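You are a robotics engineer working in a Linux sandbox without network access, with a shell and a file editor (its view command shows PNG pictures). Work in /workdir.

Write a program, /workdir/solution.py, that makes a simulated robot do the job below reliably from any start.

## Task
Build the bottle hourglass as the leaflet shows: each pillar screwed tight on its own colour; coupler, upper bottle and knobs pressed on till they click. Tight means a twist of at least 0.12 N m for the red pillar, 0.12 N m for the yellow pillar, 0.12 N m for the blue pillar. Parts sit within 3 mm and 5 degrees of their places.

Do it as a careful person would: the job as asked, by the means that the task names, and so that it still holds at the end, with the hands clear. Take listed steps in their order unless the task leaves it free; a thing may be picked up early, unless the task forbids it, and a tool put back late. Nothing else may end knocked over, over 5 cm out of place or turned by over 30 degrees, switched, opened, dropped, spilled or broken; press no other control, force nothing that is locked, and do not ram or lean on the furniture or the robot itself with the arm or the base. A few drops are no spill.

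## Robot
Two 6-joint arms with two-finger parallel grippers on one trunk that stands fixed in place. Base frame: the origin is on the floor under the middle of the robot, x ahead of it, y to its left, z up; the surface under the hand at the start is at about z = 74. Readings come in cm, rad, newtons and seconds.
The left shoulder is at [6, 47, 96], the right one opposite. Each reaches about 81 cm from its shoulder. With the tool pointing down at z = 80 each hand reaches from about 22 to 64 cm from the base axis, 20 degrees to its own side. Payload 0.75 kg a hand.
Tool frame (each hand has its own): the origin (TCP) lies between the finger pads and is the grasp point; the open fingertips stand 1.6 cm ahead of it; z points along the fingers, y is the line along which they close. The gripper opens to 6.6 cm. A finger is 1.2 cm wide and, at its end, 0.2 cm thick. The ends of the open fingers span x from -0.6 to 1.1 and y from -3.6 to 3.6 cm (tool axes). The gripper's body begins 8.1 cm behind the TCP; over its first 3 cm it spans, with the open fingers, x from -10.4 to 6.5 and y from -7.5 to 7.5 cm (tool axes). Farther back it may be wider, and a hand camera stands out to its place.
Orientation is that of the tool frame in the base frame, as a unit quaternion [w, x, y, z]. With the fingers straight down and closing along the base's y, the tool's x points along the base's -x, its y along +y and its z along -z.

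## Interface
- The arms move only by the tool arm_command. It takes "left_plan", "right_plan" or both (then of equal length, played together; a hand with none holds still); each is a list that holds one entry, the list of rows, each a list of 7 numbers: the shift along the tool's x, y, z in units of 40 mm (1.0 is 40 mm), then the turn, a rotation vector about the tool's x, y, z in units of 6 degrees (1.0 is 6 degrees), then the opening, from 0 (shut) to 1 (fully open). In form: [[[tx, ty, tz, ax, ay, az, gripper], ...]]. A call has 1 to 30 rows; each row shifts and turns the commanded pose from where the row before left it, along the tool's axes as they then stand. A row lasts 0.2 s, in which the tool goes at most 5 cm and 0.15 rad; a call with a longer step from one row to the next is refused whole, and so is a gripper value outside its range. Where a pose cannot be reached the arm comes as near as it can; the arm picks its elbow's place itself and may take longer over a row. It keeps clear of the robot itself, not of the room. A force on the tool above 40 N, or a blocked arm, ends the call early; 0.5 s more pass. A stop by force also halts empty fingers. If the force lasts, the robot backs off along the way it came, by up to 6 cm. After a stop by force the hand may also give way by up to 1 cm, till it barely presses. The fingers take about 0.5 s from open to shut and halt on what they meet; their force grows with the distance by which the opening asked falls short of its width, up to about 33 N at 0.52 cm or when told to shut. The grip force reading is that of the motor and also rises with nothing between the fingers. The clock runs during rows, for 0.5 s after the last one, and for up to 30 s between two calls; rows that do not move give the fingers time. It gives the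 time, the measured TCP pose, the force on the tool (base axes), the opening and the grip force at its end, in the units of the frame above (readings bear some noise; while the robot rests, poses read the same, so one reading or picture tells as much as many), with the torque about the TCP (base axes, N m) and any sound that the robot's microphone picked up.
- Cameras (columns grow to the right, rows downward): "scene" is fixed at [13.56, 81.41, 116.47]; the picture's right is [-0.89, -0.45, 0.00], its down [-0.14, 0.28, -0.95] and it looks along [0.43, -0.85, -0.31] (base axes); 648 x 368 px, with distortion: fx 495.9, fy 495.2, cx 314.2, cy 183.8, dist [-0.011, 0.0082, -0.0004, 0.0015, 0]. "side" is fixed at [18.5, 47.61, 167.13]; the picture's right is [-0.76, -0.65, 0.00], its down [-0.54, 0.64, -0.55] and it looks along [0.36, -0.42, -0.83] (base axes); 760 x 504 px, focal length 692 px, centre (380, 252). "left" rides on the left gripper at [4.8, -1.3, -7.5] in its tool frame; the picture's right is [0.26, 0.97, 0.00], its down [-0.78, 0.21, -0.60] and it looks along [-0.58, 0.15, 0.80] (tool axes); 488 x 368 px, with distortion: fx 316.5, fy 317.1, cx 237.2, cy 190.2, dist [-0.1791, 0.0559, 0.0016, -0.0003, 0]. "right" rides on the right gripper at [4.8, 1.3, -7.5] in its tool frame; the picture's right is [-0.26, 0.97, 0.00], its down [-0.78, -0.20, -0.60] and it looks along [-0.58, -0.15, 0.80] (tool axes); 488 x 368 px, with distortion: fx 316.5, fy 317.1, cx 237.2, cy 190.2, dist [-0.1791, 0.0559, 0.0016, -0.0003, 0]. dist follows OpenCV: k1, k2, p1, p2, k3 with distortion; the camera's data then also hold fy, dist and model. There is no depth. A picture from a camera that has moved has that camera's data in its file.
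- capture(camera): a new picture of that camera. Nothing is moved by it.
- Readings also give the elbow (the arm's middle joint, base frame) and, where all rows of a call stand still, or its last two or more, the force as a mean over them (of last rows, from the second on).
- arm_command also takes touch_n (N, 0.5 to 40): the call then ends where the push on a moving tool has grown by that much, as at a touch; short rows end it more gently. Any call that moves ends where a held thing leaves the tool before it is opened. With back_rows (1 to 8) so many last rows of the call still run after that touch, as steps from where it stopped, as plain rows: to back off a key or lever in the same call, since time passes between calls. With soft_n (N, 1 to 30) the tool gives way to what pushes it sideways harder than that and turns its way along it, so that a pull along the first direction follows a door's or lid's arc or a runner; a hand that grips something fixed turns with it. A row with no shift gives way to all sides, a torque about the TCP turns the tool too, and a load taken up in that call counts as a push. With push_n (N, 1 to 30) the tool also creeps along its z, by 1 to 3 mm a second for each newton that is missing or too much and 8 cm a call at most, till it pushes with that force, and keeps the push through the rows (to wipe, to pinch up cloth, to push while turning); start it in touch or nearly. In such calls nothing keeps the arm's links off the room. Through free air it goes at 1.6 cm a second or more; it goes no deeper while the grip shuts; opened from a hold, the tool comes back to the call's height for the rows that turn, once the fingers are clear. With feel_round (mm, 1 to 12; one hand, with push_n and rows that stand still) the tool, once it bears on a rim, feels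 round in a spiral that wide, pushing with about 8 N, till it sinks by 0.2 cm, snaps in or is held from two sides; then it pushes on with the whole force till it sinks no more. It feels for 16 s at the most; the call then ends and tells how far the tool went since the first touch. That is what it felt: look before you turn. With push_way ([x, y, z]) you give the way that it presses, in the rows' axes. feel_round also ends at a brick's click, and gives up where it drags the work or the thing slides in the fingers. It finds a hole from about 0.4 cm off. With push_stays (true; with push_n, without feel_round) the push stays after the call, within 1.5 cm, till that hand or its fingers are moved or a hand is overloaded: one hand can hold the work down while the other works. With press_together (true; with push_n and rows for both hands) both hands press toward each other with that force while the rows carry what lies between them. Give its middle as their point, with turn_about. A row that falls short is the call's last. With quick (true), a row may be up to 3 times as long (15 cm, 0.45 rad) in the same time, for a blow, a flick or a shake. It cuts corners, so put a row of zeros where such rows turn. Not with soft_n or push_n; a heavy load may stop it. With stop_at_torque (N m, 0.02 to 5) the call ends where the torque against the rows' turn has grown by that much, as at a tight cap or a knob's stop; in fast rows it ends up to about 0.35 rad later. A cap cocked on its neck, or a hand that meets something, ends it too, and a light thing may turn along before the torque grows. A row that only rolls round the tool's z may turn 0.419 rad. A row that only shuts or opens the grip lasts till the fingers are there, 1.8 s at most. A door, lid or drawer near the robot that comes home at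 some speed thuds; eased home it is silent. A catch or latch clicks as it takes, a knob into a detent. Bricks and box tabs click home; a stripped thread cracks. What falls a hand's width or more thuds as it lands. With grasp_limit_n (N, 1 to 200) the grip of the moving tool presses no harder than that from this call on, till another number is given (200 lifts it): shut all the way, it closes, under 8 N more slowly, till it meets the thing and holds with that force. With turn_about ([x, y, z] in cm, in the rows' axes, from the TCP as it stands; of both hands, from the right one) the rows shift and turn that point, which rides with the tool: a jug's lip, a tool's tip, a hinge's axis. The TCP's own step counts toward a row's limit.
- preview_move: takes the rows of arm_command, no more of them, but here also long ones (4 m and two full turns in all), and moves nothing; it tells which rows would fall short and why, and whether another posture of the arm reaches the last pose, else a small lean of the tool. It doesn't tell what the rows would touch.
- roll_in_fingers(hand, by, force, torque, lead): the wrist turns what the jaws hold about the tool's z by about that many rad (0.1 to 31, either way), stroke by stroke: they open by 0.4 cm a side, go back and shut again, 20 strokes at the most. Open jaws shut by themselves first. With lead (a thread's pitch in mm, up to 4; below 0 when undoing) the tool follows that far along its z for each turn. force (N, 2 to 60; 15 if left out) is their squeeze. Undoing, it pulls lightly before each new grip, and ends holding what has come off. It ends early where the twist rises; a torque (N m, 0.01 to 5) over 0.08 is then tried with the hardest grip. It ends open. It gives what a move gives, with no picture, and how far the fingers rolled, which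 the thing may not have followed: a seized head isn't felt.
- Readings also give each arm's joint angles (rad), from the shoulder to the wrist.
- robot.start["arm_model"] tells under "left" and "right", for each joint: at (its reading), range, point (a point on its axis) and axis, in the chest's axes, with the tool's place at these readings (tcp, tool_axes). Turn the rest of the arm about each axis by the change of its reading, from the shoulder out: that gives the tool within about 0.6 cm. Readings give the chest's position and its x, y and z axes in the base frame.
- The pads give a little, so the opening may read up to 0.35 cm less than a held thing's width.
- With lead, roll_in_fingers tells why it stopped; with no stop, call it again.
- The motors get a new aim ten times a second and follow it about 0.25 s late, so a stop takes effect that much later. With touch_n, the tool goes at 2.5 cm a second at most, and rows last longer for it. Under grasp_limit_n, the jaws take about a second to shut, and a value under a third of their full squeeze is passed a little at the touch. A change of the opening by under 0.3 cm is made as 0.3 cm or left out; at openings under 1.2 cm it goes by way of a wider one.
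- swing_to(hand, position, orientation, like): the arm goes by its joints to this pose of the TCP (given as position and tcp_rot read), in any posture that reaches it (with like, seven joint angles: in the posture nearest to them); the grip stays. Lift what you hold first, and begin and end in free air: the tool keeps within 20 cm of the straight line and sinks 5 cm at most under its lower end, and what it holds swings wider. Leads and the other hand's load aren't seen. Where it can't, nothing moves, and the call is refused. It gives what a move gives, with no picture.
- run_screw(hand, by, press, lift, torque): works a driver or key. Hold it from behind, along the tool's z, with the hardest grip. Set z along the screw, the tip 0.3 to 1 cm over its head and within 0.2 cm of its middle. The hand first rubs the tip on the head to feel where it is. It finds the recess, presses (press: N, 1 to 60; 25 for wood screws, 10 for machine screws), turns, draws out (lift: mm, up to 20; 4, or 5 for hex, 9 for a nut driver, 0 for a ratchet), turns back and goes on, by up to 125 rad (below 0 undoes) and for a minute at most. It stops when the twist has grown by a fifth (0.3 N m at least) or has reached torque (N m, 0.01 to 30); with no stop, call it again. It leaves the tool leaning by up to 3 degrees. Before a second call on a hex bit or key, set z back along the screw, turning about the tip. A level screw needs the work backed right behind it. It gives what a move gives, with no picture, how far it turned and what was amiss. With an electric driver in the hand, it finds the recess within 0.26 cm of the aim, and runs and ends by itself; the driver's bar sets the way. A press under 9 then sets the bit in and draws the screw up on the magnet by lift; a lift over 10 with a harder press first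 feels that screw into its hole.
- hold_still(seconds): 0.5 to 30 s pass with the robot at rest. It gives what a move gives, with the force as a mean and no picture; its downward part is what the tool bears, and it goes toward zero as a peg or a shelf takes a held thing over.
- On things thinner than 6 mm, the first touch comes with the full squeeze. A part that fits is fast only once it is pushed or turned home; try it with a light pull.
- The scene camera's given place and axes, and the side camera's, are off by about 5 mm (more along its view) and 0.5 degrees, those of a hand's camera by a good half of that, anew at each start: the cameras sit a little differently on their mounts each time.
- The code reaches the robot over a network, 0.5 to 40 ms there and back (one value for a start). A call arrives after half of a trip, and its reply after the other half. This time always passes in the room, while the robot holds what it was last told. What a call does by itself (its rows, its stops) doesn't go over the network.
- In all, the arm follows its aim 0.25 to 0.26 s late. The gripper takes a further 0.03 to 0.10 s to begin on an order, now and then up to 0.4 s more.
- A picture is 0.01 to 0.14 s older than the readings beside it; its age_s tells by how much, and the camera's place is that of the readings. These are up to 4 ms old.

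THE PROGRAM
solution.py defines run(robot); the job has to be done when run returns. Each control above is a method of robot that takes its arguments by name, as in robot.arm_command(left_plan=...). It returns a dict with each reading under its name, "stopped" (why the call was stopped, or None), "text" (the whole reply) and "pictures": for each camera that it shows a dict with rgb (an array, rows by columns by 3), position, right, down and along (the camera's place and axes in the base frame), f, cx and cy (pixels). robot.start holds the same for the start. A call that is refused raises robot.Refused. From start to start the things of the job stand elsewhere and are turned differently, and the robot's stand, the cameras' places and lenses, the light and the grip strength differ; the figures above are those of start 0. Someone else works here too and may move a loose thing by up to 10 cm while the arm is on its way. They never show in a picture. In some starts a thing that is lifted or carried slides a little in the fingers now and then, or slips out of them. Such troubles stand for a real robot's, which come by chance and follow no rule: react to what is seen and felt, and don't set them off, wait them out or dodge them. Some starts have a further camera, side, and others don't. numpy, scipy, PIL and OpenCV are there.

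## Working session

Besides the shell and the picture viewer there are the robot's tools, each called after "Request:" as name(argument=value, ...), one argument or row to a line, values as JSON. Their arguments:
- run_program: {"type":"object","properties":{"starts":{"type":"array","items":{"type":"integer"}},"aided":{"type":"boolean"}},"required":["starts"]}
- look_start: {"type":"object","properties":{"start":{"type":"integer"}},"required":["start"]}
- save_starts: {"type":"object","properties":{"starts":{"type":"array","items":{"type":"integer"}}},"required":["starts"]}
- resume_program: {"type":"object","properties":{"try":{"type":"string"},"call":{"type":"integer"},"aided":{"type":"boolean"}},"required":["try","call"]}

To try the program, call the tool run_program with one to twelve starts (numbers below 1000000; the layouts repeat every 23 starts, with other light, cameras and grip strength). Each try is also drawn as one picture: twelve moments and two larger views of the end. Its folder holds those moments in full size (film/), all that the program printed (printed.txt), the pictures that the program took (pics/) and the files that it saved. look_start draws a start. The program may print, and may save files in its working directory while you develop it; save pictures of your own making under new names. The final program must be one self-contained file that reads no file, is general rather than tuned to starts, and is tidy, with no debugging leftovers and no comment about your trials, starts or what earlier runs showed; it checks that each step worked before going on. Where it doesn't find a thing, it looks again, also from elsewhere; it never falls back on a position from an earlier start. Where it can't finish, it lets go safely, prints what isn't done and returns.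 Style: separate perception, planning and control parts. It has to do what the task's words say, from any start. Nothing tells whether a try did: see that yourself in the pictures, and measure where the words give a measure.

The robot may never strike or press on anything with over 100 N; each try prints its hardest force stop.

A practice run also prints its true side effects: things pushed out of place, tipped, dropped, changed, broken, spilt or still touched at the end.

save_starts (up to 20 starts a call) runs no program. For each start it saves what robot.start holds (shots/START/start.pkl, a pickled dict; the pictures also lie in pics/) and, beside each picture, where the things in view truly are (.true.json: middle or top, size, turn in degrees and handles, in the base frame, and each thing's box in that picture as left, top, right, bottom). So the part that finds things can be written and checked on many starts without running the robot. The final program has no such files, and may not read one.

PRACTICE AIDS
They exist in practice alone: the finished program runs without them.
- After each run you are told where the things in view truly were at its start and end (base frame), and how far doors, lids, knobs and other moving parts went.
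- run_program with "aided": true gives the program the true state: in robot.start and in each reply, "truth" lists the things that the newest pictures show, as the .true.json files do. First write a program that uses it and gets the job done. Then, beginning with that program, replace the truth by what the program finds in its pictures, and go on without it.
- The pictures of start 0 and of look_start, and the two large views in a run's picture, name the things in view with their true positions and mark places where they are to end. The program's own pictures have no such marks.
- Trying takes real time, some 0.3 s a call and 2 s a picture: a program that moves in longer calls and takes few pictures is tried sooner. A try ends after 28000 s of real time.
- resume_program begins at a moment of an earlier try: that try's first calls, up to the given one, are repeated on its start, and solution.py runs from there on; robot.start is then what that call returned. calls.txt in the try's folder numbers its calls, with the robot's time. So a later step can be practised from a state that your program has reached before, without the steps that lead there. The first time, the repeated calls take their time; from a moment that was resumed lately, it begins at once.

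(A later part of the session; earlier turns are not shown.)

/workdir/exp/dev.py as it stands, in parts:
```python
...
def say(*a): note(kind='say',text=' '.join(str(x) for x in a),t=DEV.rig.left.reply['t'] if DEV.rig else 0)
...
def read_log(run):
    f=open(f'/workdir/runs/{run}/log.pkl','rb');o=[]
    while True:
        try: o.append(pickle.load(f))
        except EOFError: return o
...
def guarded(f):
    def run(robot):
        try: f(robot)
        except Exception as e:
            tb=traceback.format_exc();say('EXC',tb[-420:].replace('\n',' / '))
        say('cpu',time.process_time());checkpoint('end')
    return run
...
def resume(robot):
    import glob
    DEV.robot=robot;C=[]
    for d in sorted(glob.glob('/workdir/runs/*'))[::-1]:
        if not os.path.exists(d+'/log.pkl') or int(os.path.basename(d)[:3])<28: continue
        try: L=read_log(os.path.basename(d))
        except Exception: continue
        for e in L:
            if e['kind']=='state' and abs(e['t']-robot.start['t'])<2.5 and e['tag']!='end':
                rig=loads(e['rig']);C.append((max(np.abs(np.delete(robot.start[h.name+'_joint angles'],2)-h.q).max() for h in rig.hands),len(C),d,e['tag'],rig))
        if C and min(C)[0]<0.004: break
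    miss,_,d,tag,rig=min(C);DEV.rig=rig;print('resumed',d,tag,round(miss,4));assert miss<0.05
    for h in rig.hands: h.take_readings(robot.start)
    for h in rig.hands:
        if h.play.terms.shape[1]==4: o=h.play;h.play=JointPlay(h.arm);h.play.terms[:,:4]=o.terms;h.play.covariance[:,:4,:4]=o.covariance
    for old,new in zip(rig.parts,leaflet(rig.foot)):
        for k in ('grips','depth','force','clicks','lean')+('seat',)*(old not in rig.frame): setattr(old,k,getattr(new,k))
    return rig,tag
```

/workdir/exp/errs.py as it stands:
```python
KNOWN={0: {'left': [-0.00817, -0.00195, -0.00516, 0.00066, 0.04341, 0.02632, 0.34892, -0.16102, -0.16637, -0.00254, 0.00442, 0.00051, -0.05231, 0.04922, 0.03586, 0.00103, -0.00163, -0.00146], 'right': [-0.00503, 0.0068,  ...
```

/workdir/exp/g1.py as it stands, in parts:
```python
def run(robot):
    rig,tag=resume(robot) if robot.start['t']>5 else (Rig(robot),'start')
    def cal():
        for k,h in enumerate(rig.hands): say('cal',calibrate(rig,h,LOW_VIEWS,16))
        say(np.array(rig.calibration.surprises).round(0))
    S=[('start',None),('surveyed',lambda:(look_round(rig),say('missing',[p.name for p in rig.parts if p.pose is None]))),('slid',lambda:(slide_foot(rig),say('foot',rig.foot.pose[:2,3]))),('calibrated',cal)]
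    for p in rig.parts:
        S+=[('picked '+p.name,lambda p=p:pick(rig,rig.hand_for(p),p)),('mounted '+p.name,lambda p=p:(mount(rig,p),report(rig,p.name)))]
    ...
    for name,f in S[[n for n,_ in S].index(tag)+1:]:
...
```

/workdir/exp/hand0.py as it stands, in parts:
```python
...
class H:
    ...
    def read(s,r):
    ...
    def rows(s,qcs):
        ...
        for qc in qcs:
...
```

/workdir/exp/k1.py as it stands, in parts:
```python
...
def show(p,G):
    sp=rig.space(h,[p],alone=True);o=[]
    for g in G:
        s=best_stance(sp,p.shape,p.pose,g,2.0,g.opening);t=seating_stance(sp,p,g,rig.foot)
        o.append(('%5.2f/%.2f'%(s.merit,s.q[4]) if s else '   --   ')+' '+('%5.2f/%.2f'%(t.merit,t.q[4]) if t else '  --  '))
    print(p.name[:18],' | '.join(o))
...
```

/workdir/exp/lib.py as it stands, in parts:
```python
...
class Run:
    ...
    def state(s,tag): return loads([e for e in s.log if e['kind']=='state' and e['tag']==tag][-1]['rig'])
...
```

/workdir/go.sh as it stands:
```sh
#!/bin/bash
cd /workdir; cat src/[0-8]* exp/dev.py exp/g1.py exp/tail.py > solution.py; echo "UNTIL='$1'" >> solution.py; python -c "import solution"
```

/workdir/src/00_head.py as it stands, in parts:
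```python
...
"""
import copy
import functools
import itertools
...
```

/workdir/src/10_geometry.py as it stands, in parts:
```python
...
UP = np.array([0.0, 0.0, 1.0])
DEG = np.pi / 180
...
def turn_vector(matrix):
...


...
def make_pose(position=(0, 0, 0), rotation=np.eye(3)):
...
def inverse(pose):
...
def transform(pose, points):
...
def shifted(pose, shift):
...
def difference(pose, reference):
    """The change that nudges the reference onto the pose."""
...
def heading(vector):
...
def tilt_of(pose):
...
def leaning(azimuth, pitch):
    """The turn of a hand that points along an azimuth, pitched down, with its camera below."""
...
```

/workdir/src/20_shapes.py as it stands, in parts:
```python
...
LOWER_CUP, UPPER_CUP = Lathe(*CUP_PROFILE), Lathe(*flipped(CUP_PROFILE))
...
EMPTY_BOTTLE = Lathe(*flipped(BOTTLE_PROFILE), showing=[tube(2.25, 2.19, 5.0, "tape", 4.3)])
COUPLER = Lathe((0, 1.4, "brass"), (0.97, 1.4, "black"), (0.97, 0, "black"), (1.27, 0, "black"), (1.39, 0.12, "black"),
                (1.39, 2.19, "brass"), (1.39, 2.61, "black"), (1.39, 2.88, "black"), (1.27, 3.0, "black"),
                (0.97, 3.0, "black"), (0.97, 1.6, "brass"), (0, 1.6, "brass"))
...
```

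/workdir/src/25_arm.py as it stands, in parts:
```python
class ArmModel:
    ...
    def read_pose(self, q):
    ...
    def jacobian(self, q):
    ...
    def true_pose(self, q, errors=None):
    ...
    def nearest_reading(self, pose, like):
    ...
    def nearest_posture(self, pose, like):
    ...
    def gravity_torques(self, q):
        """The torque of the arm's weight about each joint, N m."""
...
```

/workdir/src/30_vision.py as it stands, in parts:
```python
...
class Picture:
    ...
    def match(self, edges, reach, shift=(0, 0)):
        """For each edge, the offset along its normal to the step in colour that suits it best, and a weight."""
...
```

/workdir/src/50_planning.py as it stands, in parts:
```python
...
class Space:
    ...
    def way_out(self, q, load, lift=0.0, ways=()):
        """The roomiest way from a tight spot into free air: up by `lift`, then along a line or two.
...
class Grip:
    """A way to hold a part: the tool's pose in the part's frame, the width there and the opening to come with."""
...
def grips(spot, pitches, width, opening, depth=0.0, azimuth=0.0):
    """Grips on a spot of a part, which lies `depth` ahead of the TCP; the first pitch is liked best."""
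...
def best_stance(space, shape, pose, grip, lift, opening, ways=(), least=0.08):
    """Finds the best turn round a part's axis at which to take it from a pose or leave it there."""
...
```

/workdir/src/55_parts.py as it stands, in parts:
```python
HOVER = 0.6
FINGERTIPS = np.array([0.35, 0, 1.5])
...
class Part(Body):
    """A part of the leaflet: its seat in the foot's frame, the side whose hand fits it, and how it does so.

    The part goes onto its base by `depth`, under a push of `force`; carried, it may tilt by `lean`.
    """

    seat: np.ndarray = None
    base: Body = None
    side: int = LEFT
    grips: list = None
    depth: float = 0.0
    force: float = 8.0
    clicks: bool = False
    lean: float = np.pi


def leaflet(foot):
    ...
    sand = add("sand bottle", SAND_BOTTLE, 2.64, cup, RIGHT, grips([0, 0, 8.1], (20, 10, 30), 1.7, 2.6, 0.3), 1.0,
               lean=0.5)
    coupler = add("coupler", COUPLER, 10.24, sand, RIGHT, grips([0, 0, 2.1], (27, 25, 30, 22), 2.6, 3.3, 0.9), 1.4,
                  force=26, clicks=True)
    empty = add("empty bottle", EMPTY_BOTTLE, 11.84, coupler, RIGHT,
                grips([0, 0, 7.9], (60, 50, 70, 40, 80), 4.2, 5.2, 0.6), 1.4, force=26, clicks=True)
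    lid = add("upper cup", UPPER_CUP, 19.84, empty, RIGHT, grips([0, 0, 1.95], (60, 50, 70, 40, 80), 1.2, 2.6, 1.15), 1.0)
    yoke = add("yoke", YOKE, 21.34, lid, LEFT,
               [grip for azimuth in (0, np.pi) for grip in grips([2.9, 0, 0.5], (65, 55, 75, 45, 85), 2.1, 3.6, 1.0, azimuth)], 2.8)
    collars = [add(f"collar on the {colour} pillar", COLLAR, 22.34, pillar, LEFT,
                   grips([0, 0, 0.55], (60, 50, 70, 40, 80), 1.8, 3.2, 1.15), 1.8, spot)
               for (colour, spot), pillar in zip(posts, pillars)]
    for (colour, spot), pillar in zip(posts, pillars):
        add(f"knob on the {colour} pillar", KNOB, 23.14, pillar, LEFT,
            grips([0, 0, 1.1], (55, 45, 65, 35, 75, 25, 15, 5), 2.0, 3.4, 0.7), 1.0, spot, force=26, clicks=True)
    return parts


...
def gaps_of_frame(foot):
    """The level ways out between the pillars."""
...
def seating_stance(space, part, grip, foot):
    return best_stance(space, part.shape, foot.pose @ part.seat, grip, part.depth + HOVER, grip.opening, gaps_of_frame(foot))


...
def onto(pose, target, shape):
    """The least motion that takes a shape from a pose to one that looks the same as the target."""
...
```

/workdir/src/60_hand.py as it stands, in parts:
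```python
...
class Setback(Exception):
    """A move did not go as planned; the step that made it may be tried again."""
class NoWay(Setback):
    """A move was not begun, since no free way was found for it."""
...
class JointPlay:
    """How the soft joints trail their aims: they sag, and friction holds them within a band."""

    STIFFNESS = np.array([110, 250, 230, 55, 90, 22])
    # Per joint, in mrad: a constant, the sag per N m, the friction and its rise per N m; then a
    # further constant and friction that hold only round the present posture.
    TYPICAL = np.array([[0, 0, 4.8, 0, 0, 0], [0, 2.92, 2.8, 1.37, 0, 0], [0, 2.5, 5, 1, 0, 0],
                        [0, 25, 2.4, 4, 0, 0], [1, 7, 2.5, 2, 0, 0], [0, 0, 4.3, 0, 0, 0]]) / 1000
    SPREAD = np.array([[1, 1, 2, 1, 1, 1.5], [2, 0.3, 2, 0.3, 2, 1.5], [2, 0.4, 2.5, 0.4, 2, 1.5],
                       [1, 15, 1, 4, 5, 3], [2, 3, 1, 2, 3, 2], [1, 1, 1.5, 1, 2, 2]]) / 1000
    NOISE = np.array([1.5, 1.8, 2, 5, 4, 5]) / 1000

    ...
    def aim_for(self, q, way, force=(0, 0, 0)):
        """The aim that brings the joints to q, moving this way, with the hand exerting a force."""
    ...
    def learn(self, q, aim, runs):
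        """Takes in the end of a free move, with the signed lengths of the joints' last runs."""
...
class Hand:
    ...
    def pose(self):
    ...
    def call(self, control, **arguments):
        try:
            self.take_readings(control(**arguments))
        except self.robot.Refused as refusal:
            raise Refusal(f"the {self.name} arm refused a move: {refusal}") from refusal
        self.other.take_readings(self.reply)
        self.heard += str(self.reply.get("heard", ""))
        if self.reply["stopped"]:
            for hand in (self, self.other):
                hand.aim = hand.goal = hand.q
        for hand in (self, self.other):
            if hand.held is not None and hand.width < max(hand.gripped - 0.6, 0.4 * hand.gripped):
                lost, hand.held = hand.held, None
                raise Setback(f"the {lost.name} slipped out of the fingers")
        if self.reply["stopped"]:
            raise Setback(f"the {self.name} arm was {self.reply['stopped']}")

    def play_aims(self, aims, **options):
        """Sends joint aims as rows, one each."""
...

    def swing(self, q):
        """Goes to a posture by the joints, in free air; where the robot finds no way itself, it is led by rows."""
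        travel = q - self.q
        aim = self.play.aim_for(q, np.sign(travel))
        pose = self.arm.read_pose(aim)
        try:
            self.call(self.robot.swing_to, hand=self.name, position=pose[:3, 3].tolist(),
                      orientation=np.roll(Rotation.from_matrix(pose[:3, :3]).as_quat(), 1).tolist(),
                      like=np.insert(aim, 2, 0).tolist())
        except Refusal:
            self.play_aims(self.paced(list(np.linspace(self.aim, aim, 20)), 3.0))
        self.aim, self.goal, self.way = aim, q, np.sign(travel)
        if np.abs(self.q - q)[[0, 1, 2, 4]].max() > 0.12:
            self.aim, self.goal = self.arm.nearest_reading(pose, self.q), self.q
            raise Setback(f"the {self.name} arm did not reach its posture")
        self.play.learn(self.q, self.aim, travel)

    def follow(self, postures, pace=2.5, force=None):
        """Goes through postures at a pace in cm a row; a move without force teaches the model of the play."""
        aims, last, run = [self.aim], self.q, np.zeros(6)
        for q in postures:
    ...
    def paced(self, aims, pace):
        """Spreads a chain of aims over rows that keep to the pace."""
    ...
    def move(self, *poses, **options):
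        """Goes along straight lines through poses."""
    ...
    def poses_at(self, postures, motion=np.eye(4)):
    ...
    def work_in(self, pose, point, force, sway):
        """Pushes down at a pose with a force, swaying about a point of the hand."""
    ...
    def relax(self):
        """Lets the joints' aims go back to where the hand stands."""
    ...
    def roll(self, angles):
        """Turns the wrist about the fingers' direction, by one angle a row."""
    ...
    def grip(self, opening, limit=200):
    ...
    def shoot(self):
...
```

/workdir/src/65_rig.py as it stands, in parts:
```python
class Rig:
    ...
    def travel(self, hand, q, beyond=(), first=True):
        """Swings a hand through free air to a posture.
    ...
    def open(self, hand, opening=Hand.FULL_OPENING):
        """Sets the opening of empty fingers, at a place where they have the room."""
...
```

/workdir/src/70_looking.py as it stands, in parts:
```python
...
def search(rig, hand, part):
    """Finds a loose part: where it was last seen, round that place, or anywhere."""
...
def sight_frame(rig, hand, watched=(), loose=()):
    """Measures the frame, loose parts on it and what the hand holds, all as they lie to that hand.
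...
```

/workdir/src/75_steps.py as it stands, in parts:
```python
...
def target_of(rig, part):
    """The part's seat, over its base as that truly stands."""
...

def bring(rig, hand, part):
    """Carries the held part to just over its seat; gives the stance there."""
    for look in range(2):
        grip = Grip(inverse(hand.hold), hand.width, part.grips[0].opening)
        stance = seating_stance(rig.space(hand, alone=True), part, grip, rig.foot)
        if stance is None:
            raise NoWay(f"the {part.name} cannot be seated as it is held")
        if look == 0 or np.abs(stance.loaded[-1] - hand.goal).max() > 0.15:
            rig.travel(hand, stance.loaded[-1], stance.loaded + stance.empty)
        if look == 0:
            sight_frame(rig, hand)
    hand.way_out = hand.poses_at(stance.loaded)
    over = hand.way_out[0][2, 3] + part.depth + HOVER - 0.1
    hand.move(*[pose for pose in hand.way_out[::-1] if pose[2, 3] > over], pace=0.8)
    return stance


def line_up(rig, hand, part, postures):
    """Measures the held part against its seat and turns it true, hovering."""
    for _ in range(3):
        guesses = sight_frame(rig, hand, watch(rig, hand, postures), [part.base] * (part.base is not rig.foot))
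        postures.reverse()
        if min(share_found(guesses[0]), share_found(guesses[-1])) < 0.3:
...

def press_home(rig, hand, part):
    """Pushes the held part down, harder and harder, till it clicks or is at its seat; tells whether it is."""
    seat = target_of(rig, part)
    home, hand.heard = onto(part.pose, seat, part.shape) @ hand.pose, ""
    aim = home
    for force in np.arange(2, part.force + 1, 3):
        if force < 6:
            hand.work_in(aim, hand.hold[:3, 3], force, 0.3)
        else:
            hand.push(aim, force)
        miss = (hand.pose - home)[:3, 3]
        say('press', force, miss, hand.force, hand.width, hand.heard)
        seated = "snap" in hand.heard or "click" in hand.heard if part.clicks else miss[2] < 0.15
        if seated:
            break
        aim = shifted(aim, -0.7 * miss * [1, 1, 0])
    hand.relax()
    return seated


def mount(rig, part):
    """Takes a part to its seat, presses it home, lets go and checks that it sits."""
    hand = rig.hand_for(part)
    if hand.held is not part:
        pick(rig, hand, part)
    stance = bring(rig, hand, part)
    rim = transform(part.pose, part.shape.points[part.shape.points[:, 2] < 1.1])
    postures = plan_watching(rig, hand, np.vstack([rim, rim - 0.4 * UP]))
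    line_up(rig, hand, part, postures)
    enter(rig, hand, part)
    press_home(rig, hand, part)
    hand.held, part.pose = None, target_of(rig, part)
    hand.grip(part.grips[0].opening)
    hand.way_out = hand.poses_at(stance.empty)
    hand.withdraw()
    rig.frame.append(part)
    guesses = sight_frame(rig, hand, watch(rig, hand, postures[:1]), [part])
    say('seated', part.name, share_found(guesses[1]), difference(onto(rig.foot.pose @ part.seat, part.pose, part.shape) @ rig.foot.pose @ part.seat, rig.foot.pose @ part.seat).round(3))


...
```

```bash
cd /workdir; python - <<'E'
import re
def sub(f,a,b):
    s=open(f).read(); assert s.count(a)==1,(f,a,s.count(a)); open(f,'w').write(s.replace(a,b))
f='src/55_parts.py'
sub(f,'''    The part goes onto its base by `depth`, under a push of `force`; carried, it may tilt by `lean`.
''','''    The part goes onto its base by `depth`, under a push of `force`, and slides the last `drop` by
    its own weight; carried, it may tilt by `lean`.
''')
sub(f,'''    lean: float = np.pi
''','''    lean: float = np.pi
    drop: float = 0.0
''')
sub(f,"(65, 55, 75, 45, 85), 2.1, 3.6, 1.0, azimuth)","(65, 55, 75, 45, 85), 2.1, 3.6, 1.25, azimuth)")
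sub(f,"grips([0, 0, 0.55], (60, 50, 70, 40, 80), 1.8, 3.2, 1.15), 1.8, spot)","grips([0, 0, 0.45], (70, 60, 80, 50), 1.8, 3.2, 1.42), 1.8, spot, drop=0.4)")
sub(f,"(55, 45, 65, 35, 75, 25, 15, 5), 2.0, 3.4, 0.7)","(65, 55, 75, 45, 35, 25, 15, 5), 2.0, 3.4, 1.05)")
sub(f,'''    return best_stance(space, part.shape, foot.pose @ part.seat, grip, part.depth + HOVER, grip.opening, gaps_of_frame(foot))''',
'''    return best_stance(space, part.shape, shifted(foot.pose @ part.seat, part.drop * UP), grip,
                       part.depth - part.drop + HOVER, grip.opening, gaps_of_frame(foot))''')
f='src/75_steps.py'
sub(f,"over = hand.way_out[0][2, 3] + part.depth + HOVER - 0.1","over = hand.way_out[0][2, 3] + part.depth - part.drop + HOVER - 0.1")
sub(f,'''    seat = target_of(rig, part)
    home,''','''    seat = shifted(target_of(rig, part), part.drop * UP)
    home,''')
sub(f,'''def mount(rig, part):''','''def true_up(rig, hand, part):
    """Sets the held top of the stack of bottles upright over the middle of the foot."""
    for _ in range(3):
        sight_frame(rig, hand, [hand.other.shoot()])
        seat = rig.foot.pose @ part.seat
        motion = onto(part.pose, shifted(seat, (part.pose - seat)[2, 3] * UP), part.shape)
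        say('true_up', transform(motion, part.middle) - part.middle, turn_vector(motion[:3, :3]))
        if np.linalg.norm(transform(motion, part.middle) - part.middle) < 0.1 and tilt_of(motion) < 2.5 * DEG:
            return
        hand.work_in(motion @ hand.pose, hand.hold[:3, 3], 2, 0.2)
        hand.relax()


def mount(rig, part):''')
sub(f,'''    press_home(rig, hand, part)
    hand.held, part.pose = None, target_of(rig, part)
''','''    press_home(rig, hand, part)
    if part.shape in (COUPLER, EMPTY_BOTTLE, UPPER_CUP):
        true_up(rig, hand, part)
    hand.held, part.pose = None, rig.foot.pose @ part.seat
''')
sub('exp/g1.py',"'clicks','lean')","'clicks','lean','drop')")
E
./go.sh ''
```

```text
Traceback (most recent call last):
  File "<stdin>", line 45, in <module>
  File "<stdin>", line 3, in sub
AssertionError: ('exp/g1.py', "'clicks','lean')", 0)
```

Request:
resume_program(
  try="047_start0",
  call=540,
  aided=true,
)

```text
start 0: the program ran to its end; ended at 831 s after 113 calls; force stops 0; side effects: hourglass cup1 is still touched; picture: runs/050_start0/film.png
truly, at the start (base frame, cm): hourglass foot middle [48.5, -2.0, 75.1], turned -175.0 degrees; brass collar middle [55.7, 34.2, 75.0], turned -33.0 degrees; brass collar middle [52.1, 29.6, 75.0], turned 156.0 degrees; brass collar middle [59.3, 28.3, 75.0], turned 40.0 degrees; three-armed yoke middle [51.6, 18.5, 76.0], turned 90.0 degrees; cork cup middle [56.2, -39.0, 75.7], turned 158.0 degrees; cork cup middle [44.2, -34.7, 75.7], turned -88.0 degrees; sand-filled mini bottle middle [58.0, -21.0, 79.1], turned -74.0 degrees; red pillar middle [65.0, 24.0, 86.0], turned -90.0 degrees; ball knob middle [60.5, 20.6, 75.7], turned -84.0 degrees; yellow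 pillar middle [65.0, 16.0, 86.0], turned -90.0 degrees; ball knob middle [39.0, 24.1, 75.1], turned 58.0 degrees; blue pillar middle [65.0, 32.0, 86.0], turned -90.0 degrees; ball knob middle [64.8, 38.4, 75.1], turned -118.0 degrees; neck coupler middle [64.7, -35.6, 76.1], turned -172.0 degrees; empty mini bottle middle [60.6, -29.7, 79.1], turned -83.0 degrees
truly, at the end (base frame, cm): hourglass foot middle [32.1, 5.1, 75.1], turned -174.0 degrees; brass collar middle [55.7, 34.2, 75.0], turned -33.0 degrees; brass collar middle [52.1, 29.6, 75.0], turned 156.0 degrees; brass collar middle [59.3, 28.3, 75.0], turned 40.0 degrees; three-armed yoke middle [51.6, 18.5, 76.0], turned 90.0 degrees; cork cup middle [32.1, 5.1, 76.4], turned -121.0 degrees; cork cup middle [25.3, 0.1, 96.5], turned 146.0 degrees; sand-filled mini bottle middle [32.0, 5.0, 81.1], turned -63.0 degrees; red pillar middle [32.7, -0.4, 86.8], turned -122.0 degrees; ball knob middle [60.5, 20.6, 75.7], turned -84.0 degrees; yellow pillar middle [36.6, 8.4, 86.8], turned -105.0 degrees; ball knob middle [39.0, 24.1, 75.1], turned 58.0 degrees; blue pillar middle [27.0, 7.4, 86.8], turned -145.0 degrees; ball knob middle [64.8, 38.4, 75.1], turned -118.0 degrees; neck coupler middle [32.1, 5.0, 85.7], turned -98.0 degrees; empty mini bottle middle [32.1, 5.1, 90.3], turned -14.0 degrees
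resumed /workdir/runs/047_start0 picked coupler 0.019
```

```bash
cd /workdir; sed -i "s/'clicks','lean')/'clicks','lean','drop')/" exp/dev.py; grep -c "'drop'" exp/dev.py; python tools/says.py
```

```text
1
== 050_start0
 678 SETBACK the right arm refused a move: it found no way there; nothing moved
 705 enter [0. 0. 0.] [0. 0. 0.] [ 0.41 -0.08 0.02]
 708 enter [0. 0. 0.] [ 0.35 -0.07 0. ] [ 0.12 -0.07 -0.17]
 710 stir [ 0.02 -0.2 -0.4 ] [ 6.5 3.7 -0.7]
 713 press 2 [ 0.28 -0.01 0.65] [5.4 2.8 0.5] 2.63 
 715 press 5 [ 0.23 -0.1 0.55] [4.8 0.1 4.3] 2.63 
 716 press 8 [ 0.18 -0.19 0.48] [ 0.8 -4.3 13.2] 2.63 
 717 press 11 [ 0.14 -0.29 0.4 ] [ 0.6 -6.9 14.8] 2.63 
 718 press 14 [ 0.11 -0.33 0.35] [ -3.7 -12.5 19.5] 2.63 
 719 press 17 [ 0.15 -0.27 0.33] [ -4. -13. 24.9] 2.63 
 720 press 20 [ 0.15 -0.23 0.31] [ -6.8 -19.2 28.7] 2.63 
 721 press 23 [ 0.21 -0.29 -0.04] [ -7.5 -19.2 29.8] 2.63 snap
 724 true_up [-0.29 0.19 0. ] [0.02 0.01 0. ]
 728 true_up [-0.25 0.2 0. ] [ 0.01 -0.01 0. ]
 732 true_up [-0.18 0.08 0. ] [ 0.01 -0. 0. ]
 739 seated coupler 0.69 [-0.05 -0.09 -0. -0.01 0.01 -0. ]
 739 TRUTH coupler (([32.1, 5.1, 75.1]), 0, -174.0) [('neck cou', [0.0, -0.1, 10.6], 1)]
 739 # mounted coupler (call 585, pic 11)
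 758 # picked empty bottle (call 600, pic 15)
 783 enter [0. 0. 0.] [0. 0. 0.] [ 0.03 -0.08 -0.37]
 786 press 2 [0.04 0.06 0.16] [-6.5 -9.3 -0.2] 4.21 
 787 press 5 [ 0.05 -0.02 0.16] [-6.4 -7.4 3.1] 4.21 
 788 press 8 [ 0.05 -0.06 0.14] [-1.6 -3.9 8.4] 4.21 
 789 press 11 [ 0.04 -0.06 0.12] [-0.2 -0.3 11.6] 4.21 
 790 press 14 [ 0.02 -0.06 0.12] [-1.6 -3. 12.9] 4.21 
 791 press 17 [ 0.03 -0.06 0.03] [ 1.9 2. 15.9] 4.21 snap
 793 true_up [-0.02 0.17 0. ] [-0.01 -0.01 -0. ]
 797 true_up [ 0.05 0.03 -0. ] [-0. -0. 0.]
 802 seated empty bottle 0.71 [-0.03 -0.12 -0.01 -0. 0. 0. ]
 802 TRUTH empty bottle (([32.1, 5.1, 75.1]), 0, -174.0) [('sand-fil', [-0.1, -0.1, 6.0], 0), ('empty mi', [0.0, 0.0, 15.2], 1)]
 802 # mounted empty bottle (call 631, pic 25)
 824 # picked upper cup (call 648, pic 29)
 831 EXC ted '+p.name,lambda p=p:(mount(rig,p),report(rig,p.name)))] / ~~~~~^^^^^^^ / File "solution.py", line 2044, in mount / stance = bring(rig, hand, part) / File "solution.py", line 1965, in bring / raise NoWay(f"the {part.name} cannot be seated as it is held") / <run_path>.NoWay: the upper cup cannot be seated as it is held / 
 831 cpu 28.57
 831 # end (call 652, pic 30)
```

```bash
cd /workdir; python tools/calls.py 050_start0 10 40 | cut -c1-150; python - <<'E'
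exec(open('/workdir/exp/lib.py').read())
R=Run('050_start0');rig=R.rig(4);h=rig.right
print(h.q,h.arm.gravity_torques(h.q));print(h.arm.jacobian(h.q).round(1));print((h.play.terms*1000).round(1))
rig=R.state('end');h=rig.right;print(difference(h.hold,inverse(h.held.grips[0].pose)),[difference(h.hold,inverse(g.pose)).round(2) for g in h.held.grips])
E
```

```text
10 693 l swing [ 20.57   9.92 103.69] lag [0 0 0 0 0 0] F [ 2  7 -1] w 6.59 
11 694 l swing [21.84  5.27 89.99] lag [0 0 0 0 0 0] F [-1  8  0] w 6.59 
12 pic 1 left
13 696 l swing [ 16.28  16.99 103.46] lag [0 0 0 0 0 0] F [ 0 -5  0] w 6.59 
14 700 l swing [31.33 12.58 89.16] lag [0 0 0 0 0 0] F [-5  2  2] w 6.59 
15 pic 2 left
16 pic 3 right
17 704 r rows [32.78  4.67 88.78] lag [-17  37   0 -10  -3   2] F [ 8  6 -4] w 2.63 
18 705 r rows [32.8   4.87 88.41] lag [ -2   0  13 -12   4  13] F [-6 -8  4] w 2.63 
    enter [0. 0. 0.] [0. 0. 0.] [ 0.41 -0.08  0.02]
19 707 r rows [32.33  4.87 88.84] lag [-15  39  -3 -19   1   6] F [ 7  6 -6] w 2.63 
20 708 r rows [32.52  4.87 88.23] lag [-3  4 14 -9  3  7] F [-6 -8  4] w 2.63 
    enter [0. 0. 0.] [ 0.35 -0.07  0.  ] [ 0.12 -0.07 -0.17]
21 710 r rows [32.42  4.75 87.99] lag [-19  26  -1   0  -4   3] F [ 6  4 -1] w 2.63 
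    stir [ 0.02 -0.2  -0.4 ] [ 6.5  3.7 -0.7]
22 713 r rows [32.67  4.95 87.65] lag [-15  21  -7 -15  -4  19] F [5 3 0] w 2.63 
    press 2 [ 0.28 -0.01  0.65] [5.4 2.8 0.5] 2.63 
23 715 r rows [32.62  4.86 87.55] lag [-18  13  -9  -5  -7  10] F [5 0 4] w 2.63 
    press 5 [ 0.23 -0.1   0.55] [4.8 0.1 4.3] 2.63 
24 716 r rows [32.57  4.77 87.48] lag [-14 -12  -9  13 -13  -2] F [ 1 -4 13] w 2.63 
    press 8 [ 0.18 -0.19  0.48] [ 0.8 -4.3 13.2] 2.63 
25 717 r rows [32.53  4.67 87.4 ] lag [-19 -19  -9  12 -18  -2] F [ 1 -7 15] w 2.63 
    press 11 [ 0.14 -0.29  0.4 ] [ 0.6 -6.9 14.8] 2.63 
26 718 r rows [32.49  4.63 87.35] lag [-23 -27  -9   9 -25   6] F [ -4 -12  20] w 2.63 
    press 14 [ 0.11 -0.33  0.35] [ -3.7 -12.5  19.5] 2.63 
27 719 r rows [32.53  4.69 87.33] lag [-26 -40  -8  21 -25  -3] F [ -4 -13  25] w 2.63 
    press 17 [ 0.15 -0.27  0.33] [ -4.  -13.   24.9] 2.63 
28 720 r rows [32.53  4.73 87.31] lag [-30 -50 -13  16 -32   5] F [ -7 -19  29] w 2.63 
    press 20 [ 0.15 -0.23  0.31] [ -6.8 -19.2  28.7] 2.63 
29 721 r rows [32.59  4.67 86.96] lag [-34 -56 -16  18 -34   3] F [ -8 -19  30] w 2.63 
    press 23 [ 0.21 -0.29 -0.04] [ -7.5 -19.2  29.8] 2.63 snap
30 724 r rows [32.6   4.77 87.  ] lag [-2 25  4 -5  1  5] F [ 1  3 -1] w 2.63 
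31 pic 4 left
32 pic 5 right
    true_up [-0.29  0.19  0.  ] [0.02 0.01 0.  ]
33 727 r rows [32.55  4.71 86.94] lag [-16  29  -1 -12   1   9] F [ 6  3 -1] w 2.63 
34 728 r rows [32.54  4.72 86.94] lag [-2 23  7 -8  2  1] F [ 0  0 -2] w 2.63 
35 pic 6 left
36 pic 7 right
    true_up [-0.25  0.2   0.  ] [ 0.01 -0.01  0.  ]
37 731 r rows [32.5   4.7  86.92] lag [-16  29  -1  -8  -2   8] F [ 7  6 -3] w 2.63 
38 732 r rows [32.49  4.71 86.92] lag [-2 22  7 -8  4  0] F [ 1  1 -2] w 2.63 
39 pic 8 left
40 pic 9 right
    true_up [-0.18  0.08  0.  ] [ 0.01 -0.    0.  ]
[ 0.89  0.62  1.69 -1.5  -0.63  1.  ] [ 0.    7.56  3.18 -0.25  0.26  0.  ]
[[-51.5  -6.2 -19.4   5.6  17.5  -0. ]
 [ 26.9  -7.6 -23.8   5.6  -4.1   0. ]
 [  0.  -56.9 -34.5   8.6  -8.7   0. ]
 [  0.   -0.8  -0.8   0.5  -0.5  -0.1]
 [  0.    0.6   0.6   0.6  -0.5   0.9]
 [  1.    0.    0.   -0.7  -0.7  -0.5]]
[[-0.3  0.   4.6  0.  -2.3  3.4]
 [ 0.4  2.7  2.4  1.5  1.6  1.3]
 [ 0.5  2.2  6.7  0.8 -0.2  0. ]
 [ 0.5 26.4  1.4  2.  -2.3  2.1]
 [ 1.3  8.7  2.1  1.7 -1.5  0.2]
 [-0.5  0.   4.6 -0.   0.5  0.3]]
[-0.68  0.06  0.21 -0.03 -0.34  0.01] [array([-0.68,  0.06,  0.21, -0.03, -0.34,  0.01]), array([-0.96,  0.06,  0.41, -0.03, -0.52,  0.01]), array([-0.37,  0.06,  0.07, -0.03, -0.17,  0.01]), array([-1.2 ,  0.06,  0.65, -0.03, -0.69,  0.01]), array([-0.04,  0.06, -0.02, -0.03,  0.  ,  0.  ])]
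```

```bash
cd /workdir; cat > exp/h7.py <<'E'
exec(open('/workdir/exp/lib.py').read())
R=Run(sys.argv[1]);a,b=int(sys.argv[2]),int(sys.argv[3]);n=0;rig=R.rig(0)
for e in R.log:
    if e['kind'] not in('say','state'): n+=1
    if a<=n<=b and e['kind']=='rows':
        h=getattr(rig,e['h']);r=e['r'];J=h.arm.jacobian(e['q']);tau=J[:3].T@r[e['h']+'_wrist_force']/100+J[3:].T@r[e['h']+'_wrist_torque']
        print(n,e['h'][0],'lag',(1000*(e['q']-e['qc'])).round(0).astype(int),'tau',tau.round(2),'q',(1000*(e['q']-e['goal'])).round(0).astype(int))
E
python exp/h7.py 050_start0 1 75
```

```text
7 r lag [ 0 14 11  2 -1 -3] tau [ 1.75 -0.33  2.24 -0.49 -1.49 -0.06] q [ -594   252  -680 -3149   -91  2324]
8 r lag [-14   5  18 -13  -4  10] tau [ 0.29 -1.77  1.43 -0.37 -1.02  0.02] q [   1  226  103  369   47 -486]
17 r lag [-17  37   0 -10  -3   2] tau [-2.03  1.69 -1.35  0.4   1.27  0.06] q [ 15 -19  25  21  63  -9]
18 r lag [ -2   0  13 -12   4  13] tau [ 0.86 -1.57  1.59 -0.32 -1.14  0.06] q [-15  32 -35 -32 -61   4]
19 r lag [-15  39  -3 -19   1   6] tau [-2.07  2.37 -0.78  0.14  1.33 -0.07] q [ 26 -37  40  33  71  -6]
20 r lag [-3  4 14 -9  3  7] tau [ 0.58 -1.74  1.42 -0.31 -1.05  0.03] q [-21  37 -30 -19 -68  -7]
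21 r lag [-19  26  -1   0  -4   3] tau [-2.25 -0.31 -1.95  0.57  0.89  0.  ] q [  5  -5  16  23  16 -10]
22 r lag [-15  21  -7 -15  -4  19] tau [-1.91 -0.9  -1.96  0.66  0.5   0.07] q [  0  14  -8  21   3 -21]
23 r lag [-18  13  -9  -5  -7  10] tau [-2.21 -2.89 -2.59  0.76  0.03  0.01] q [  1  -1   7  12   2 -14]
24 r lag [-14 -12  -9  13 -13  -2] tau [-1.62 -7.31 -3.79  1.31 -1.13  0.25] q [ -8 -10   5   9  -2  -4]
25 r lag [-19 -19  -9  12 -18  -2] tau [-1.99 -8.17 -3.84  1.19 -1.41  0.08] q [ 0 -2  4 -4  1  0]
26 r lag [-23 -27  -9   9 -25   6] tau [ -1.19 -10.25  -3.4    1.08  -2.51   0.06] q [ 0  0  0 -7  0 11]
27 r lag [-26 -40  -8  21 -25  -3] tau [ -1.17 -13.11  -4.94   1.43  -2.95   0.11] q [ 2  0  0  6  7 -4]
28 r lag [-30 -50 -13  16 -32   5] tau [ -1.42 -14.74  -4.33   1.26  -3.47   0.07] q [ 0  1 -4 -9  0 11]
29 r lag [-34 -56 -16  18 -34   3] tau [ -1.22 -15.39  -4.64   1.38  -3.57   0.05] q [ 0  5 -1 -2  5  0]
30 r lag [-2 25  4 -5  1  5] tau [ 0.14  0.36 -0.44  0.28  0.12  0.11] q [ 1  2 -3  4 -1  5]
33 r lag [-16  29  -1 -12   1   9] tau [-2.44  0.02 -1.6   0.45  1.01 -0.01] q [ -2   2  10  34  -9 -24]
34 r lag [-2 23  7 -8  2  1] tau [ 0.04  1.11  0.7  -0.17  0.14 -0.04] q [0 0 0 0 0 1]
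37 r lag [-16  29  -1  -8  -2   8] tau [-2.06  0.94 -1.58  0.45  1.11  0.02] q [  2  -1   9  28   2 -26]
38 r lag [-2 22  7 -8  4  0] tau [-0.08  0.7   0.07 -0.04  0.16 -0.05] q [1 0 0 0 2 0]
41 r lag [-10  29  -2 -13   0  10] tau [-1.57  1.39 -1.12  0.3   0.94 -0.05] q [  4  -2  10  23  -2 -22]
42 r lag [-2 22  8 -5  4  0] tau [-0.94  0.49 -0.8   0.27  0.54  0.05] q [0 0 1 4 2 0]
43 r lag [-2 22  8 -1  4 -2] tau [-0.94  0.31 -0.69  0.24  0.5   0.02] q [ 1 -1  1  7  2 -2]
44 r lag [ 3 27 -1 -6  4  2] tau [-1.09  1.04 -1.55  0.68  1.05  0.14] q [-151 -141  257   -3 -125 -147]
48 r lag [  1  25   1 -14   3   0] tau [-0.7   1.8  -0.78  0.21  1.05 -0.08] q [ -4  -8   4 -10  -2  -5]
54 r lag [-4 34 -1 -5  7  4] tau [-0.27  0.36 -2.25 -0.15 -1.63 -0.03] q [ 1  1 -1 -7  2  9]
57 r lag [-5  8 14  1 12 -2] tau [-0.63  0.53  2.65 -0.09  1.55 -0.  ] q [  7  98 -61 -28 -53  27]
59 r lag [ 5  8 17 -6  0 10] tau [0.36 0.44 2.19 0.09 1.16 0.03] q [ 0  2 -1  7  7 -5]
60 r lag [ 4  8 16  2  1 -2] tau [-0.04  0.59  2.67  0.12  1.46  0.09] q [ 0  0  0  4 -1 -7]
61 r lag [ 2 40 -4  1  4 -5] tau [-0.26  0.92 -2.11 -0.11 -1.56 -0.05] q [  -2 -100   34   -3   72    3]
65 r lag [-4  7  4 -8  4 10] tau [ 0.24 -1.58 -1.44  0.2  -0.43  0.02] q [  28  127  185   51 -303  -69]
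74 r lag [ 4 14 15 -8  6  8] tau [ 1.47  1.33  3.46 -0.04  2.3   0.08] q [-25  22 -50  61  65 -57]
75 r lag [-7 36 -1 -1  9  0] tau [-0.77  0.13 -3.14  0.11 -2.48 -0.05] q [ 18 -18  56 -45 -71  63]
```

```bash
cd /workdir; cat go2.sh; cat > exp/k2.py <<'E'
def run(robot):
    rig,tag=resume(robot);h=rig.right
    JointPlay.STIFFNESS=np.array([43,265,227,10,37,10.4])
    rig.open(h,0)
    for sw,pitch in((45,35),(0,45)):
        spot=np.array([33,-14,74.]);R=leaning(heading(spot-h.arm.shoulder)-sw*DEG,pitch*DEG)
        P=make_pose(spot+[0,0,.3],R)@make_pose(-FINGERTIPS)
        q=h.arm.nearest_posture(shifted(P,5*UP),np.zeros(6));rig.travel(h,q)
        h.move(shifted(P,0.5*UP),pace=1);h.move(shifted(P,-0.4*UP),pace=0.5,force=-4*UP)
        q0=h.q;a0=h.play.aim_for(q0,np.zeros(6));J=h.arm.jacobian(q0)
        J=J[:3]+np.cross(J[3:].T,h.pose[:3,:3]@FINGERTIPS).T
        for F in [(0,0,5),(0,0,10),(0,0,15),(0,0,20),(0,0,25),(0,0,20),(0,0,15),(0,0,20),(6,0,20),(-6,0,20),(0,6,20),(0,-6,20),(0,0,20),(0,0,10),(0,0,5)]:
            h.play_aims(h.paced([h.aim,a0-J.T@F/100/JointPlay.STIFFNESS],0.5))
            say('F',F,'dq',(1000*(h.q-q0)).round(0),'tip',transform(h.pose,FINGERTIPS)-spot,h.force)
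        h.relax();h.move(shifted(h.pose,5*UP))
run=guarded(run)
E
./go2.sh exp/k2.py
```

```text
#!/bin/bash
cd /workdir; cat src/[0-8]* exp/dev.py $1 exp/tail.py > solution.py; python -c "import solution"
```

Request:
resume_program(
  try="028_start0",
  call=66,
)

```text
start 0: the program ran to its end; ended at 111 s after 41 calls; force stops 0; side effects: none; picture: runs/051_start0/film.png
truly, at the start (base frame, cm): hourglass foot middle [48.5, -2.0, 75.1], turned -175.0 degrees; brass collar middle [55.7, 34.2, 75.0], turned -33.0 degrees; brass collar middle [52.1, 29.6, 75.0], turned 156.0 degrees; brass collar middle [59.3, 28.3, 75.0], turned 40.0 degrees; three-armed yoke middle [51.6, 18.5, 76.0], turned 90.0 degrees; cork cup middle [56.2, -39.0, 75.7], turned 158.0 degrees; cork cup middle [44.2, -34.7, 75.7], turned -88.0 degrees; sand-filled mini bottle middle [58.0, -21.0, 79.1], turned -74.0 degrees; red pillar middle [65.0, 24.0, 86.0], turned -90.0 degrees; ball knob middle [60.5, 20.6, 75.7], turned -84.0 degrees; yellow pillar middle [65.0, 16.0, 86.0], turned -90.0 degrees; ball knob middle [39.0, 24.1, 75.1], turned 58.0 degrees; blue pillar middle [65.0, 32.0, 86.0], turned -90.0 degrees; ball knob middle [64.8, 38.4, 75.1], turned -118.0 degrees; neck coupler middle [64.7, -35.6, 76.1], turned -172.0 degrees; empty mini bottle middle [60.6, -29.7, 79.1], turned -83.0 degrees
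truly, at the end (base frame, cm): hourglass foot middle [48.5, -2.0, 75.1], turned -175.0 degrees; brass collar middle [55.7, 34.2, 75.0], turned -33.0 degrees; brass collar middle [52.1, 29.6, 75.0], turned 156.0 degrees; brass collar middle [59.3, 28.3, 75.0], turned 40.0 degrees; three-armed yoke middle [51.6, 18.5, 76.0], turned 90.0 degrees; cork cup middle [56.2, -39.0, 75.7], turned 158.0 degrees; cork cup middle [44.2, -34.7, 75.7], turned -88.0 degrees; sand-filled mini bottle middle [58.0, -21.0, 79.1], turned -74.0 degrees; red pillar middle [65.0, 24.0, 86.0], turned -90.0 degrees; ball knob middle [60.5, 20.6, 75.7], turned -84.0 degrees; yellow pillar middle [65.0, 16.0, 86.0], turned -90.0 degrees; ball knob middle [39.0, 24.1, 75.1], turned 58.0 degrees; blue pillar middle [65.0, 32.0, 86.0], turned -90.0 degrees; ball knob middle [64.8, 38.4, 75.1], turned -118.0 degrees; empty mini bottle middle [60.6, -29.7, 79.1], turned -83.0 degrees; hourglass bottles tray middle [53.2, -27.4, 76.1], turned -88.0 degrees
resumed /workdir/runs/028_start0 surveyed 0.0013
```

```bash
cd /workdir; python tools/says.py
```

```text
== 051_start0
  65 F (0, 0, 5) dq [-1. -5. -0. 14. 7. -6.] tip [-0.13 -0.25 0.19] [ 2.1 2.5 -2.7]
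  66 F (0, 0, 10) dq [-2. -8. -0. 22. 13. -7.] tip [-0.15 -0.3 0.2 ] [3.6 0.2 5.6]
  67 F (0, 0, 15) dq [-2. -8. -1. 24. 13. -7.] tip [-0.15 -0.3 0.2 ] [3.2 0. 5.6]
  68 F (0, 0, 20) dq [-2. -8. -1. 24. 13. -7.] tip [-0.15 -0.3 0.2 ] [3.1 1.4 5.6]
  68 F (0, 0, 25) dq [-3. -9. -1. 24. 14. -7.] tip [-0.15 -0.3 0.2 ] [3.5 0.4 5.4]
  69 F (0, 0, 20) dq [ -2. -9. -1. 24. 14. -11.] tip [-0.16 -0.29 0.2 ] [ 2. -0.4 1.8]
  70 F (0, 0, 15) dq [ -1. -9. -1. 1. -6. -11.] tip [ 0.12 -0.06 0.64] [ 0.9 0.5 -1.2]
  71 F (0, 0, 20) dq [ -1. -8. -1. 26. 11. -11.] tip [-0.18 -0.27 0.23] [ 1. 1.7 -0.4]
  72 F (6, 0, 20) dq [11. -8. 0. 19. 11. -6.] tip [-0.58 0.1 0.25] [1.1 1.5 2.4]
  74 F (-6, 0, 20) dq [-71. -8. -2. 5. -17. -11.] tip [ 2.46 -2.15 0.75] [-0.7 0.9 -3.4]
  76 F (0, 6, 20) dq [-71. -8. -0. 101. -13. -14.] tip [ 2.02 -3.64 0.18] [ 1.7 3.4 -1.7]
  79 F (0, -6, 20) dq [ 2. -8. -5. -61. 4. -16.] tip [0.02 1.22 0.85] [-1.4 -4.8 1.3]
  81 F (0, 0, 20) dq [-26. -8. -5. 3. 0. -4.] tip [ 0.88 -0.57 0.57] [ 0.2 2.7 -0.3]
  82 F (0, 0, 10) dq [-26. -15. -5. -23. -40. -16.] tip [ 1.48 -0.36 1.61] [ 0.2 -1. -4.5]
  83 F (0, 0, 5) dq [-26. -20. -7. -41. -57. -25.] tip [ 1.76 -0.01 2.23] [-1.7 -2.3 -4.6]
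  91 F (0, 0, 5) dq [-2. -1. 0. -9. 2. 5.] tip [-0.01 -0.03 0.23] [-1.8 -1.7 6.1]
  92 F (0, 0, 10) dq [ 3. -5. -4. 11. 19. -5.] tip [-0.01 -0.04 0.24] [-0.4 -0.3 10.2]
  93 F (0, 0, 15) dq [ 2. -8. -7. 7. 33. -3.] tip [-0.01 -0.04 0.25] [-0.1 0.2 14.9]
  94 F (0, 0, 20) dq [ 1. -9. -7. 7. 36. -3.] tip [-0. -0.05 0.25] [ 2.7 3.5 17.7]
  95 F (0, 0, 25) dq [ -0. -12. -8. -0. 42. 2.] tip [-0.02 -0.07 0.28] [ 2.7 2.6 23.2]
  96 F (0, 0, 20) dq [ 0. -12. -8. 2. 42. -0.] tip [-0.02 -0.06 0.28] [ 1.8 2.3 20.2]
  97 F (0, 0, 15) dq [ 0. -11. -8. -0. 42. 2.] tip [-0.02 -0.05 0.27] [ 1.3 0.6 17.3]
  98 F (0, 0, 20) dq [ 1. -10. -7. 4. 38. -0.] tip [-0.01 -0.06 0.27] [ 2. 2.7 21.2]
  99 F (6, 0, 20) dq [ -9. -12. -7. -40. 40. 7.] tip [-0.03 -0.07 0.29] [ 9.6 -2.8 22.5]
 102 F (-6, 0, 20) dq [ 6. -10. -8. 23. 40. -0.] tip [-0.02 -0.04 0.26] [-6.4 7.8 18.5]
 103 F (0, 6, 20) dq [ 5. -12. -8. 21. 43. 3.] tip [-0.02 -0.05 0.28] [-1. 10.3 20.2]
 105 F (0, -6, 20) dq [ -5. -11. -7. -19. 40. 5.] tip [-0.02 -0.07 0.27] [ 2.4 -7.9 24. ]
 107 F (0, 0, 20) dq [ -1. -11. -7. -3. 40. 2.] tip [-0.03 -0.07 0.27] [ 1.8 2.3 17.6]
 108 F (0, 0, 10) dq [-2. -8. -5. -9. 28. 5.] tip [-0.04 -0.05 0.26] [-0.7 -0.4 12.2]
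 109 F (0, 0, 5) dq [ 0. -7. -3. -2. 23. 0.] tip [-0.05 -0.04 0.25] [-0.4 1.8 5.4]
 111 cpu 0.72
 111 # end (call 107, pic -1)
 111 cpu 0.72
 111 # end (call 107, pic -1)
```

```bash
cd /workdir; python - <<'E'
exec(open('/workdir/exp/lib.py').read())
import re,collections
for run,idx in(('051_start0',(5,8,12)),('050_start0',(17,27))):
    L=[e for e in read_log(run) if e['kind'] not in('say','state')]
    for i in idx:
        print(run,i,list(L[i]['r'].keys()) if i==5 else '',L[i]['r']['text'][:700] if i==5 else [l for l in L[i]['r']['text'].split('\n') if not re.match('(left|right|chest|t:)',l)])
C=collections.Counter()
for d in sorted(glob.glob('/workdir/runs/0[345]*')):
    try: L=read_log(os.path.basename(d))
    except Exception: continue
    for e in L:
        if 'r' in e:
            for l in e['r'].get('text','').split('\n'):
                if not re.match('(left_|right_|chest|t:)',l): C[re.sub(r'[-\d.]+','#',l)[:200]]+=1
for k,v in C.most_common(): print(v,k)
E
```

```text
051_start0 5 ['stopped', 'text', 't', 'left_position', 'left_tcp_rot', 'left_wrist_force', 'left_wrist_torque', 'left_grip_width', 'left_gripper_force', 'left_joint angles', 'left_elbow', 'right_position', 'right_tcp_rot', 'right_wrist_force', 'right_wrist_torque', 'right_grip_width', 'right_gripper_force', 'right_joint angles', 'right_elbow', 'right hand out of reach, approached as far as the arm can', "right joints allow a turn about the tool's z of", 'chest position', 'chest axes'] t: 66.3
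left_position: [43.05, 44.26, 106.61]
left_tcp_rot: [0.109, 0.07, 0.99, -0.06]
left_wrist_force: [2.7, -0.6, -1.6]
left_wrist_torque: [0.02, -0.02, 0.0]
left_grip_width: 6.59
left_gripper_force: 0.1
left_joint angles: [0.002, -0.101, 0.0, 1.688, 0.138, 1.346, -0.157]
left_elbow: [8.89, 47.0, 126.39]
right_position: [31.49, -13.71, 75.24]
right_tcp_rot: [0.445, -0.052, 0.893, 0.033]
right_wrist_force: [3.6, 0.2, 5.6]
right_wrist_torque: [0.01, -0.31, 0.1]
right_grip_width: 0.0
right_gripper_force: 26.1
right_joint angles: [1.271, 0.672, 0.0, 2.154, 1.389, -0.827, -0.375]
right_elbow: [12.91, -24.69, 115.8]
right hand out of reach, approached as far as the arm can: row 2 (row 2: the ar
051_start0 8  []
051_start0 12  []
050_start0 17  []
050_start0 27  []
619 left joints allow a turn about the tool's z of: [#, #]
292 right joints allow a turn about the tool's z of: [#, #]
6 heard: snap
6 right hand out of reach, approached as far as the arm can: row # (row #: the arm would meet the robot's body; short by # cm and # rad)
2 stopped in row # (left hand): the held thing left the tool; the commanded pose is now the measured one
1 left hand out of reach, approached as far as the arm can: row # (row #: joint # at its end (# is at the shoulder); short by # cm and # rad)
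```

```bash
cd /workdir; cat > tools/ed.py <<'E'
def sub(f,a,b):
    f='/workdir/'+f if '/' in f else __import__('glob').glob('/workdir/src/'+f+'*')[0]
    s=open(f).read(); assert s.count(a)==1,(f,a,s.count(a)); open(f,'w').write(s.replace(a,b))
def fn(f,name,new):
    """replace a top-level def/class or a method (name 'Class.method' -> just 'method' with indent)"""
    import re
    f=__import__('glob').glob('/workdir/src/'+f+'*')[0];s=open(f).read()
    m=list(re.finditer(r'^( *)(def|class) %s\b'%name,s,re.M));assert len(m)==1,(name,len(m));m=m[0]
    e=re.compile(r'\n\n+(?= {0,%d}\S)'%len(m.group(1))).search(s,m.end());end=e.start() if e else len(s.rstrip('\n'))
    open(f,'w').write(s[:m.start()]+new.strip('\n')+s[end:])
E
python - <<'E'
exec(open('/workdir/tools/ed.py').read())
sub('60','[110, 250, 230, 55, 90, 22]','[80, 250, 230, 55, 72, 20]')
sub('60','''        if self.reply["stopped"]:
            raise Setback(f"the {self.name} arm was {self.reply['stopped']}")
''','''        if self.reply["stopped"]:
            raise Setback(f"the {self.name} arm was {self.reply['stopped']}")
        if "out of reach" in self.reply["text"]:
            self.aim, self.goal = self.play.aim_for(self.q, self.way), self.q
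            raise Setback(f"the {self.name} arm fell short")
''')
fn('60','swing','''
    def swing(self, q):
        """Goes to a posture by the joints, in free air; where the robot finds no way itself, it is led by rows."""
        travel = q - self.q
        aim = self.play.aim_for(q, np.sign(travel))
        pose = self.arm.read_pose(aim)
        order = dict(hand=self.name, position=pose[:3, 3].tolist(), like=np.insert(aim, 2, 0).tolist(),
                     orientation=np.roll(Rotation.from_matrix(pose[:3, :3]).as_quat(), 1).tolist())
        try:
            self.call(self.robot.swing_to, **order)
        except Refusal:
            self.play_aims(self.paced(list(np.linspace(self.aim, aim, 20)), 3.0))
            with contextlib.suppress(Refusal):
                self.call(self.robot.swing_to, **order)
        self.aim, self.goal, self.way = aim, q, np.sign(travel)
        if np.abs(self.q - q)[[0, 1, 2, 4]].max() > 0.12:
            self.aim, self.goal = self.arm.nearest_reading(pose, self.q), self.q
            raise Setback(f"the {self.name} arm did not reach its posture")
        self.play.learn(self.q, self.aim, travel)
''')
sub('00','import copy\n','import contextlib\nimport copy\n')
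fn('55','seating_stance','''
def seating_stance(space, part, grip, foot, least=0.08):
    return best_stance(space, part.shape, shifted(foot.pose @ part.seat, part.drop * UP), grip,
                       part.depth - part.drop + HOVER, grip.opening, gaps_of_frame(foot), least)
''')
fn('75','bring','''
def bring(rig, hand, part):
    """Carries the held part to just over its seat; gives the stance there."""
    for look in range(3):
        hold, place = hand.hold, rig.foot.pose
        grip, space = Grip(inverse(hold), hand.width, part.grips[0].opening), rig.space(hand, alone=True)
        stance = seating_stance(space, part, grip, rig.foot) or seating_stance(space, part, grip, rig.foot, -0.2)
        if stance is None:
            raise NoWay(f"the {part.name} cannot be seated as it is held")
        rig.travel(hand, stance.loaded[-1], stance.loaded + stance.empty)
        sight_frame(rig, hand)
        motion = rig.foot.pose @ inverse(place) @ hand.arm.true_pose(stance.q) @ hold @ inverse(hand.hold)
        change = difference(motion, hand.arm.true_pose(stance.q))
        say('bring', change)
        if np.linalg.norm(change[:3]) < 0.5 and np.linalg.norm(change[3:]) < 0.1:
            break
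    motion = motion @ inverse(hand.arm.true_pose(stance.q))
    hand.way_out = hand.poses_at(stance.loaded, motion)
    over = hand.way_out[0][2, 3] + part.depth - part.drop + HOVER - 0.1
    hand.move(*[pose for pose in hand.way_out[::-1] if pose[2, 3] > over], pace=0.8)
    return stance
''')
E
./go.sh ''
```

```text
(no output)
```

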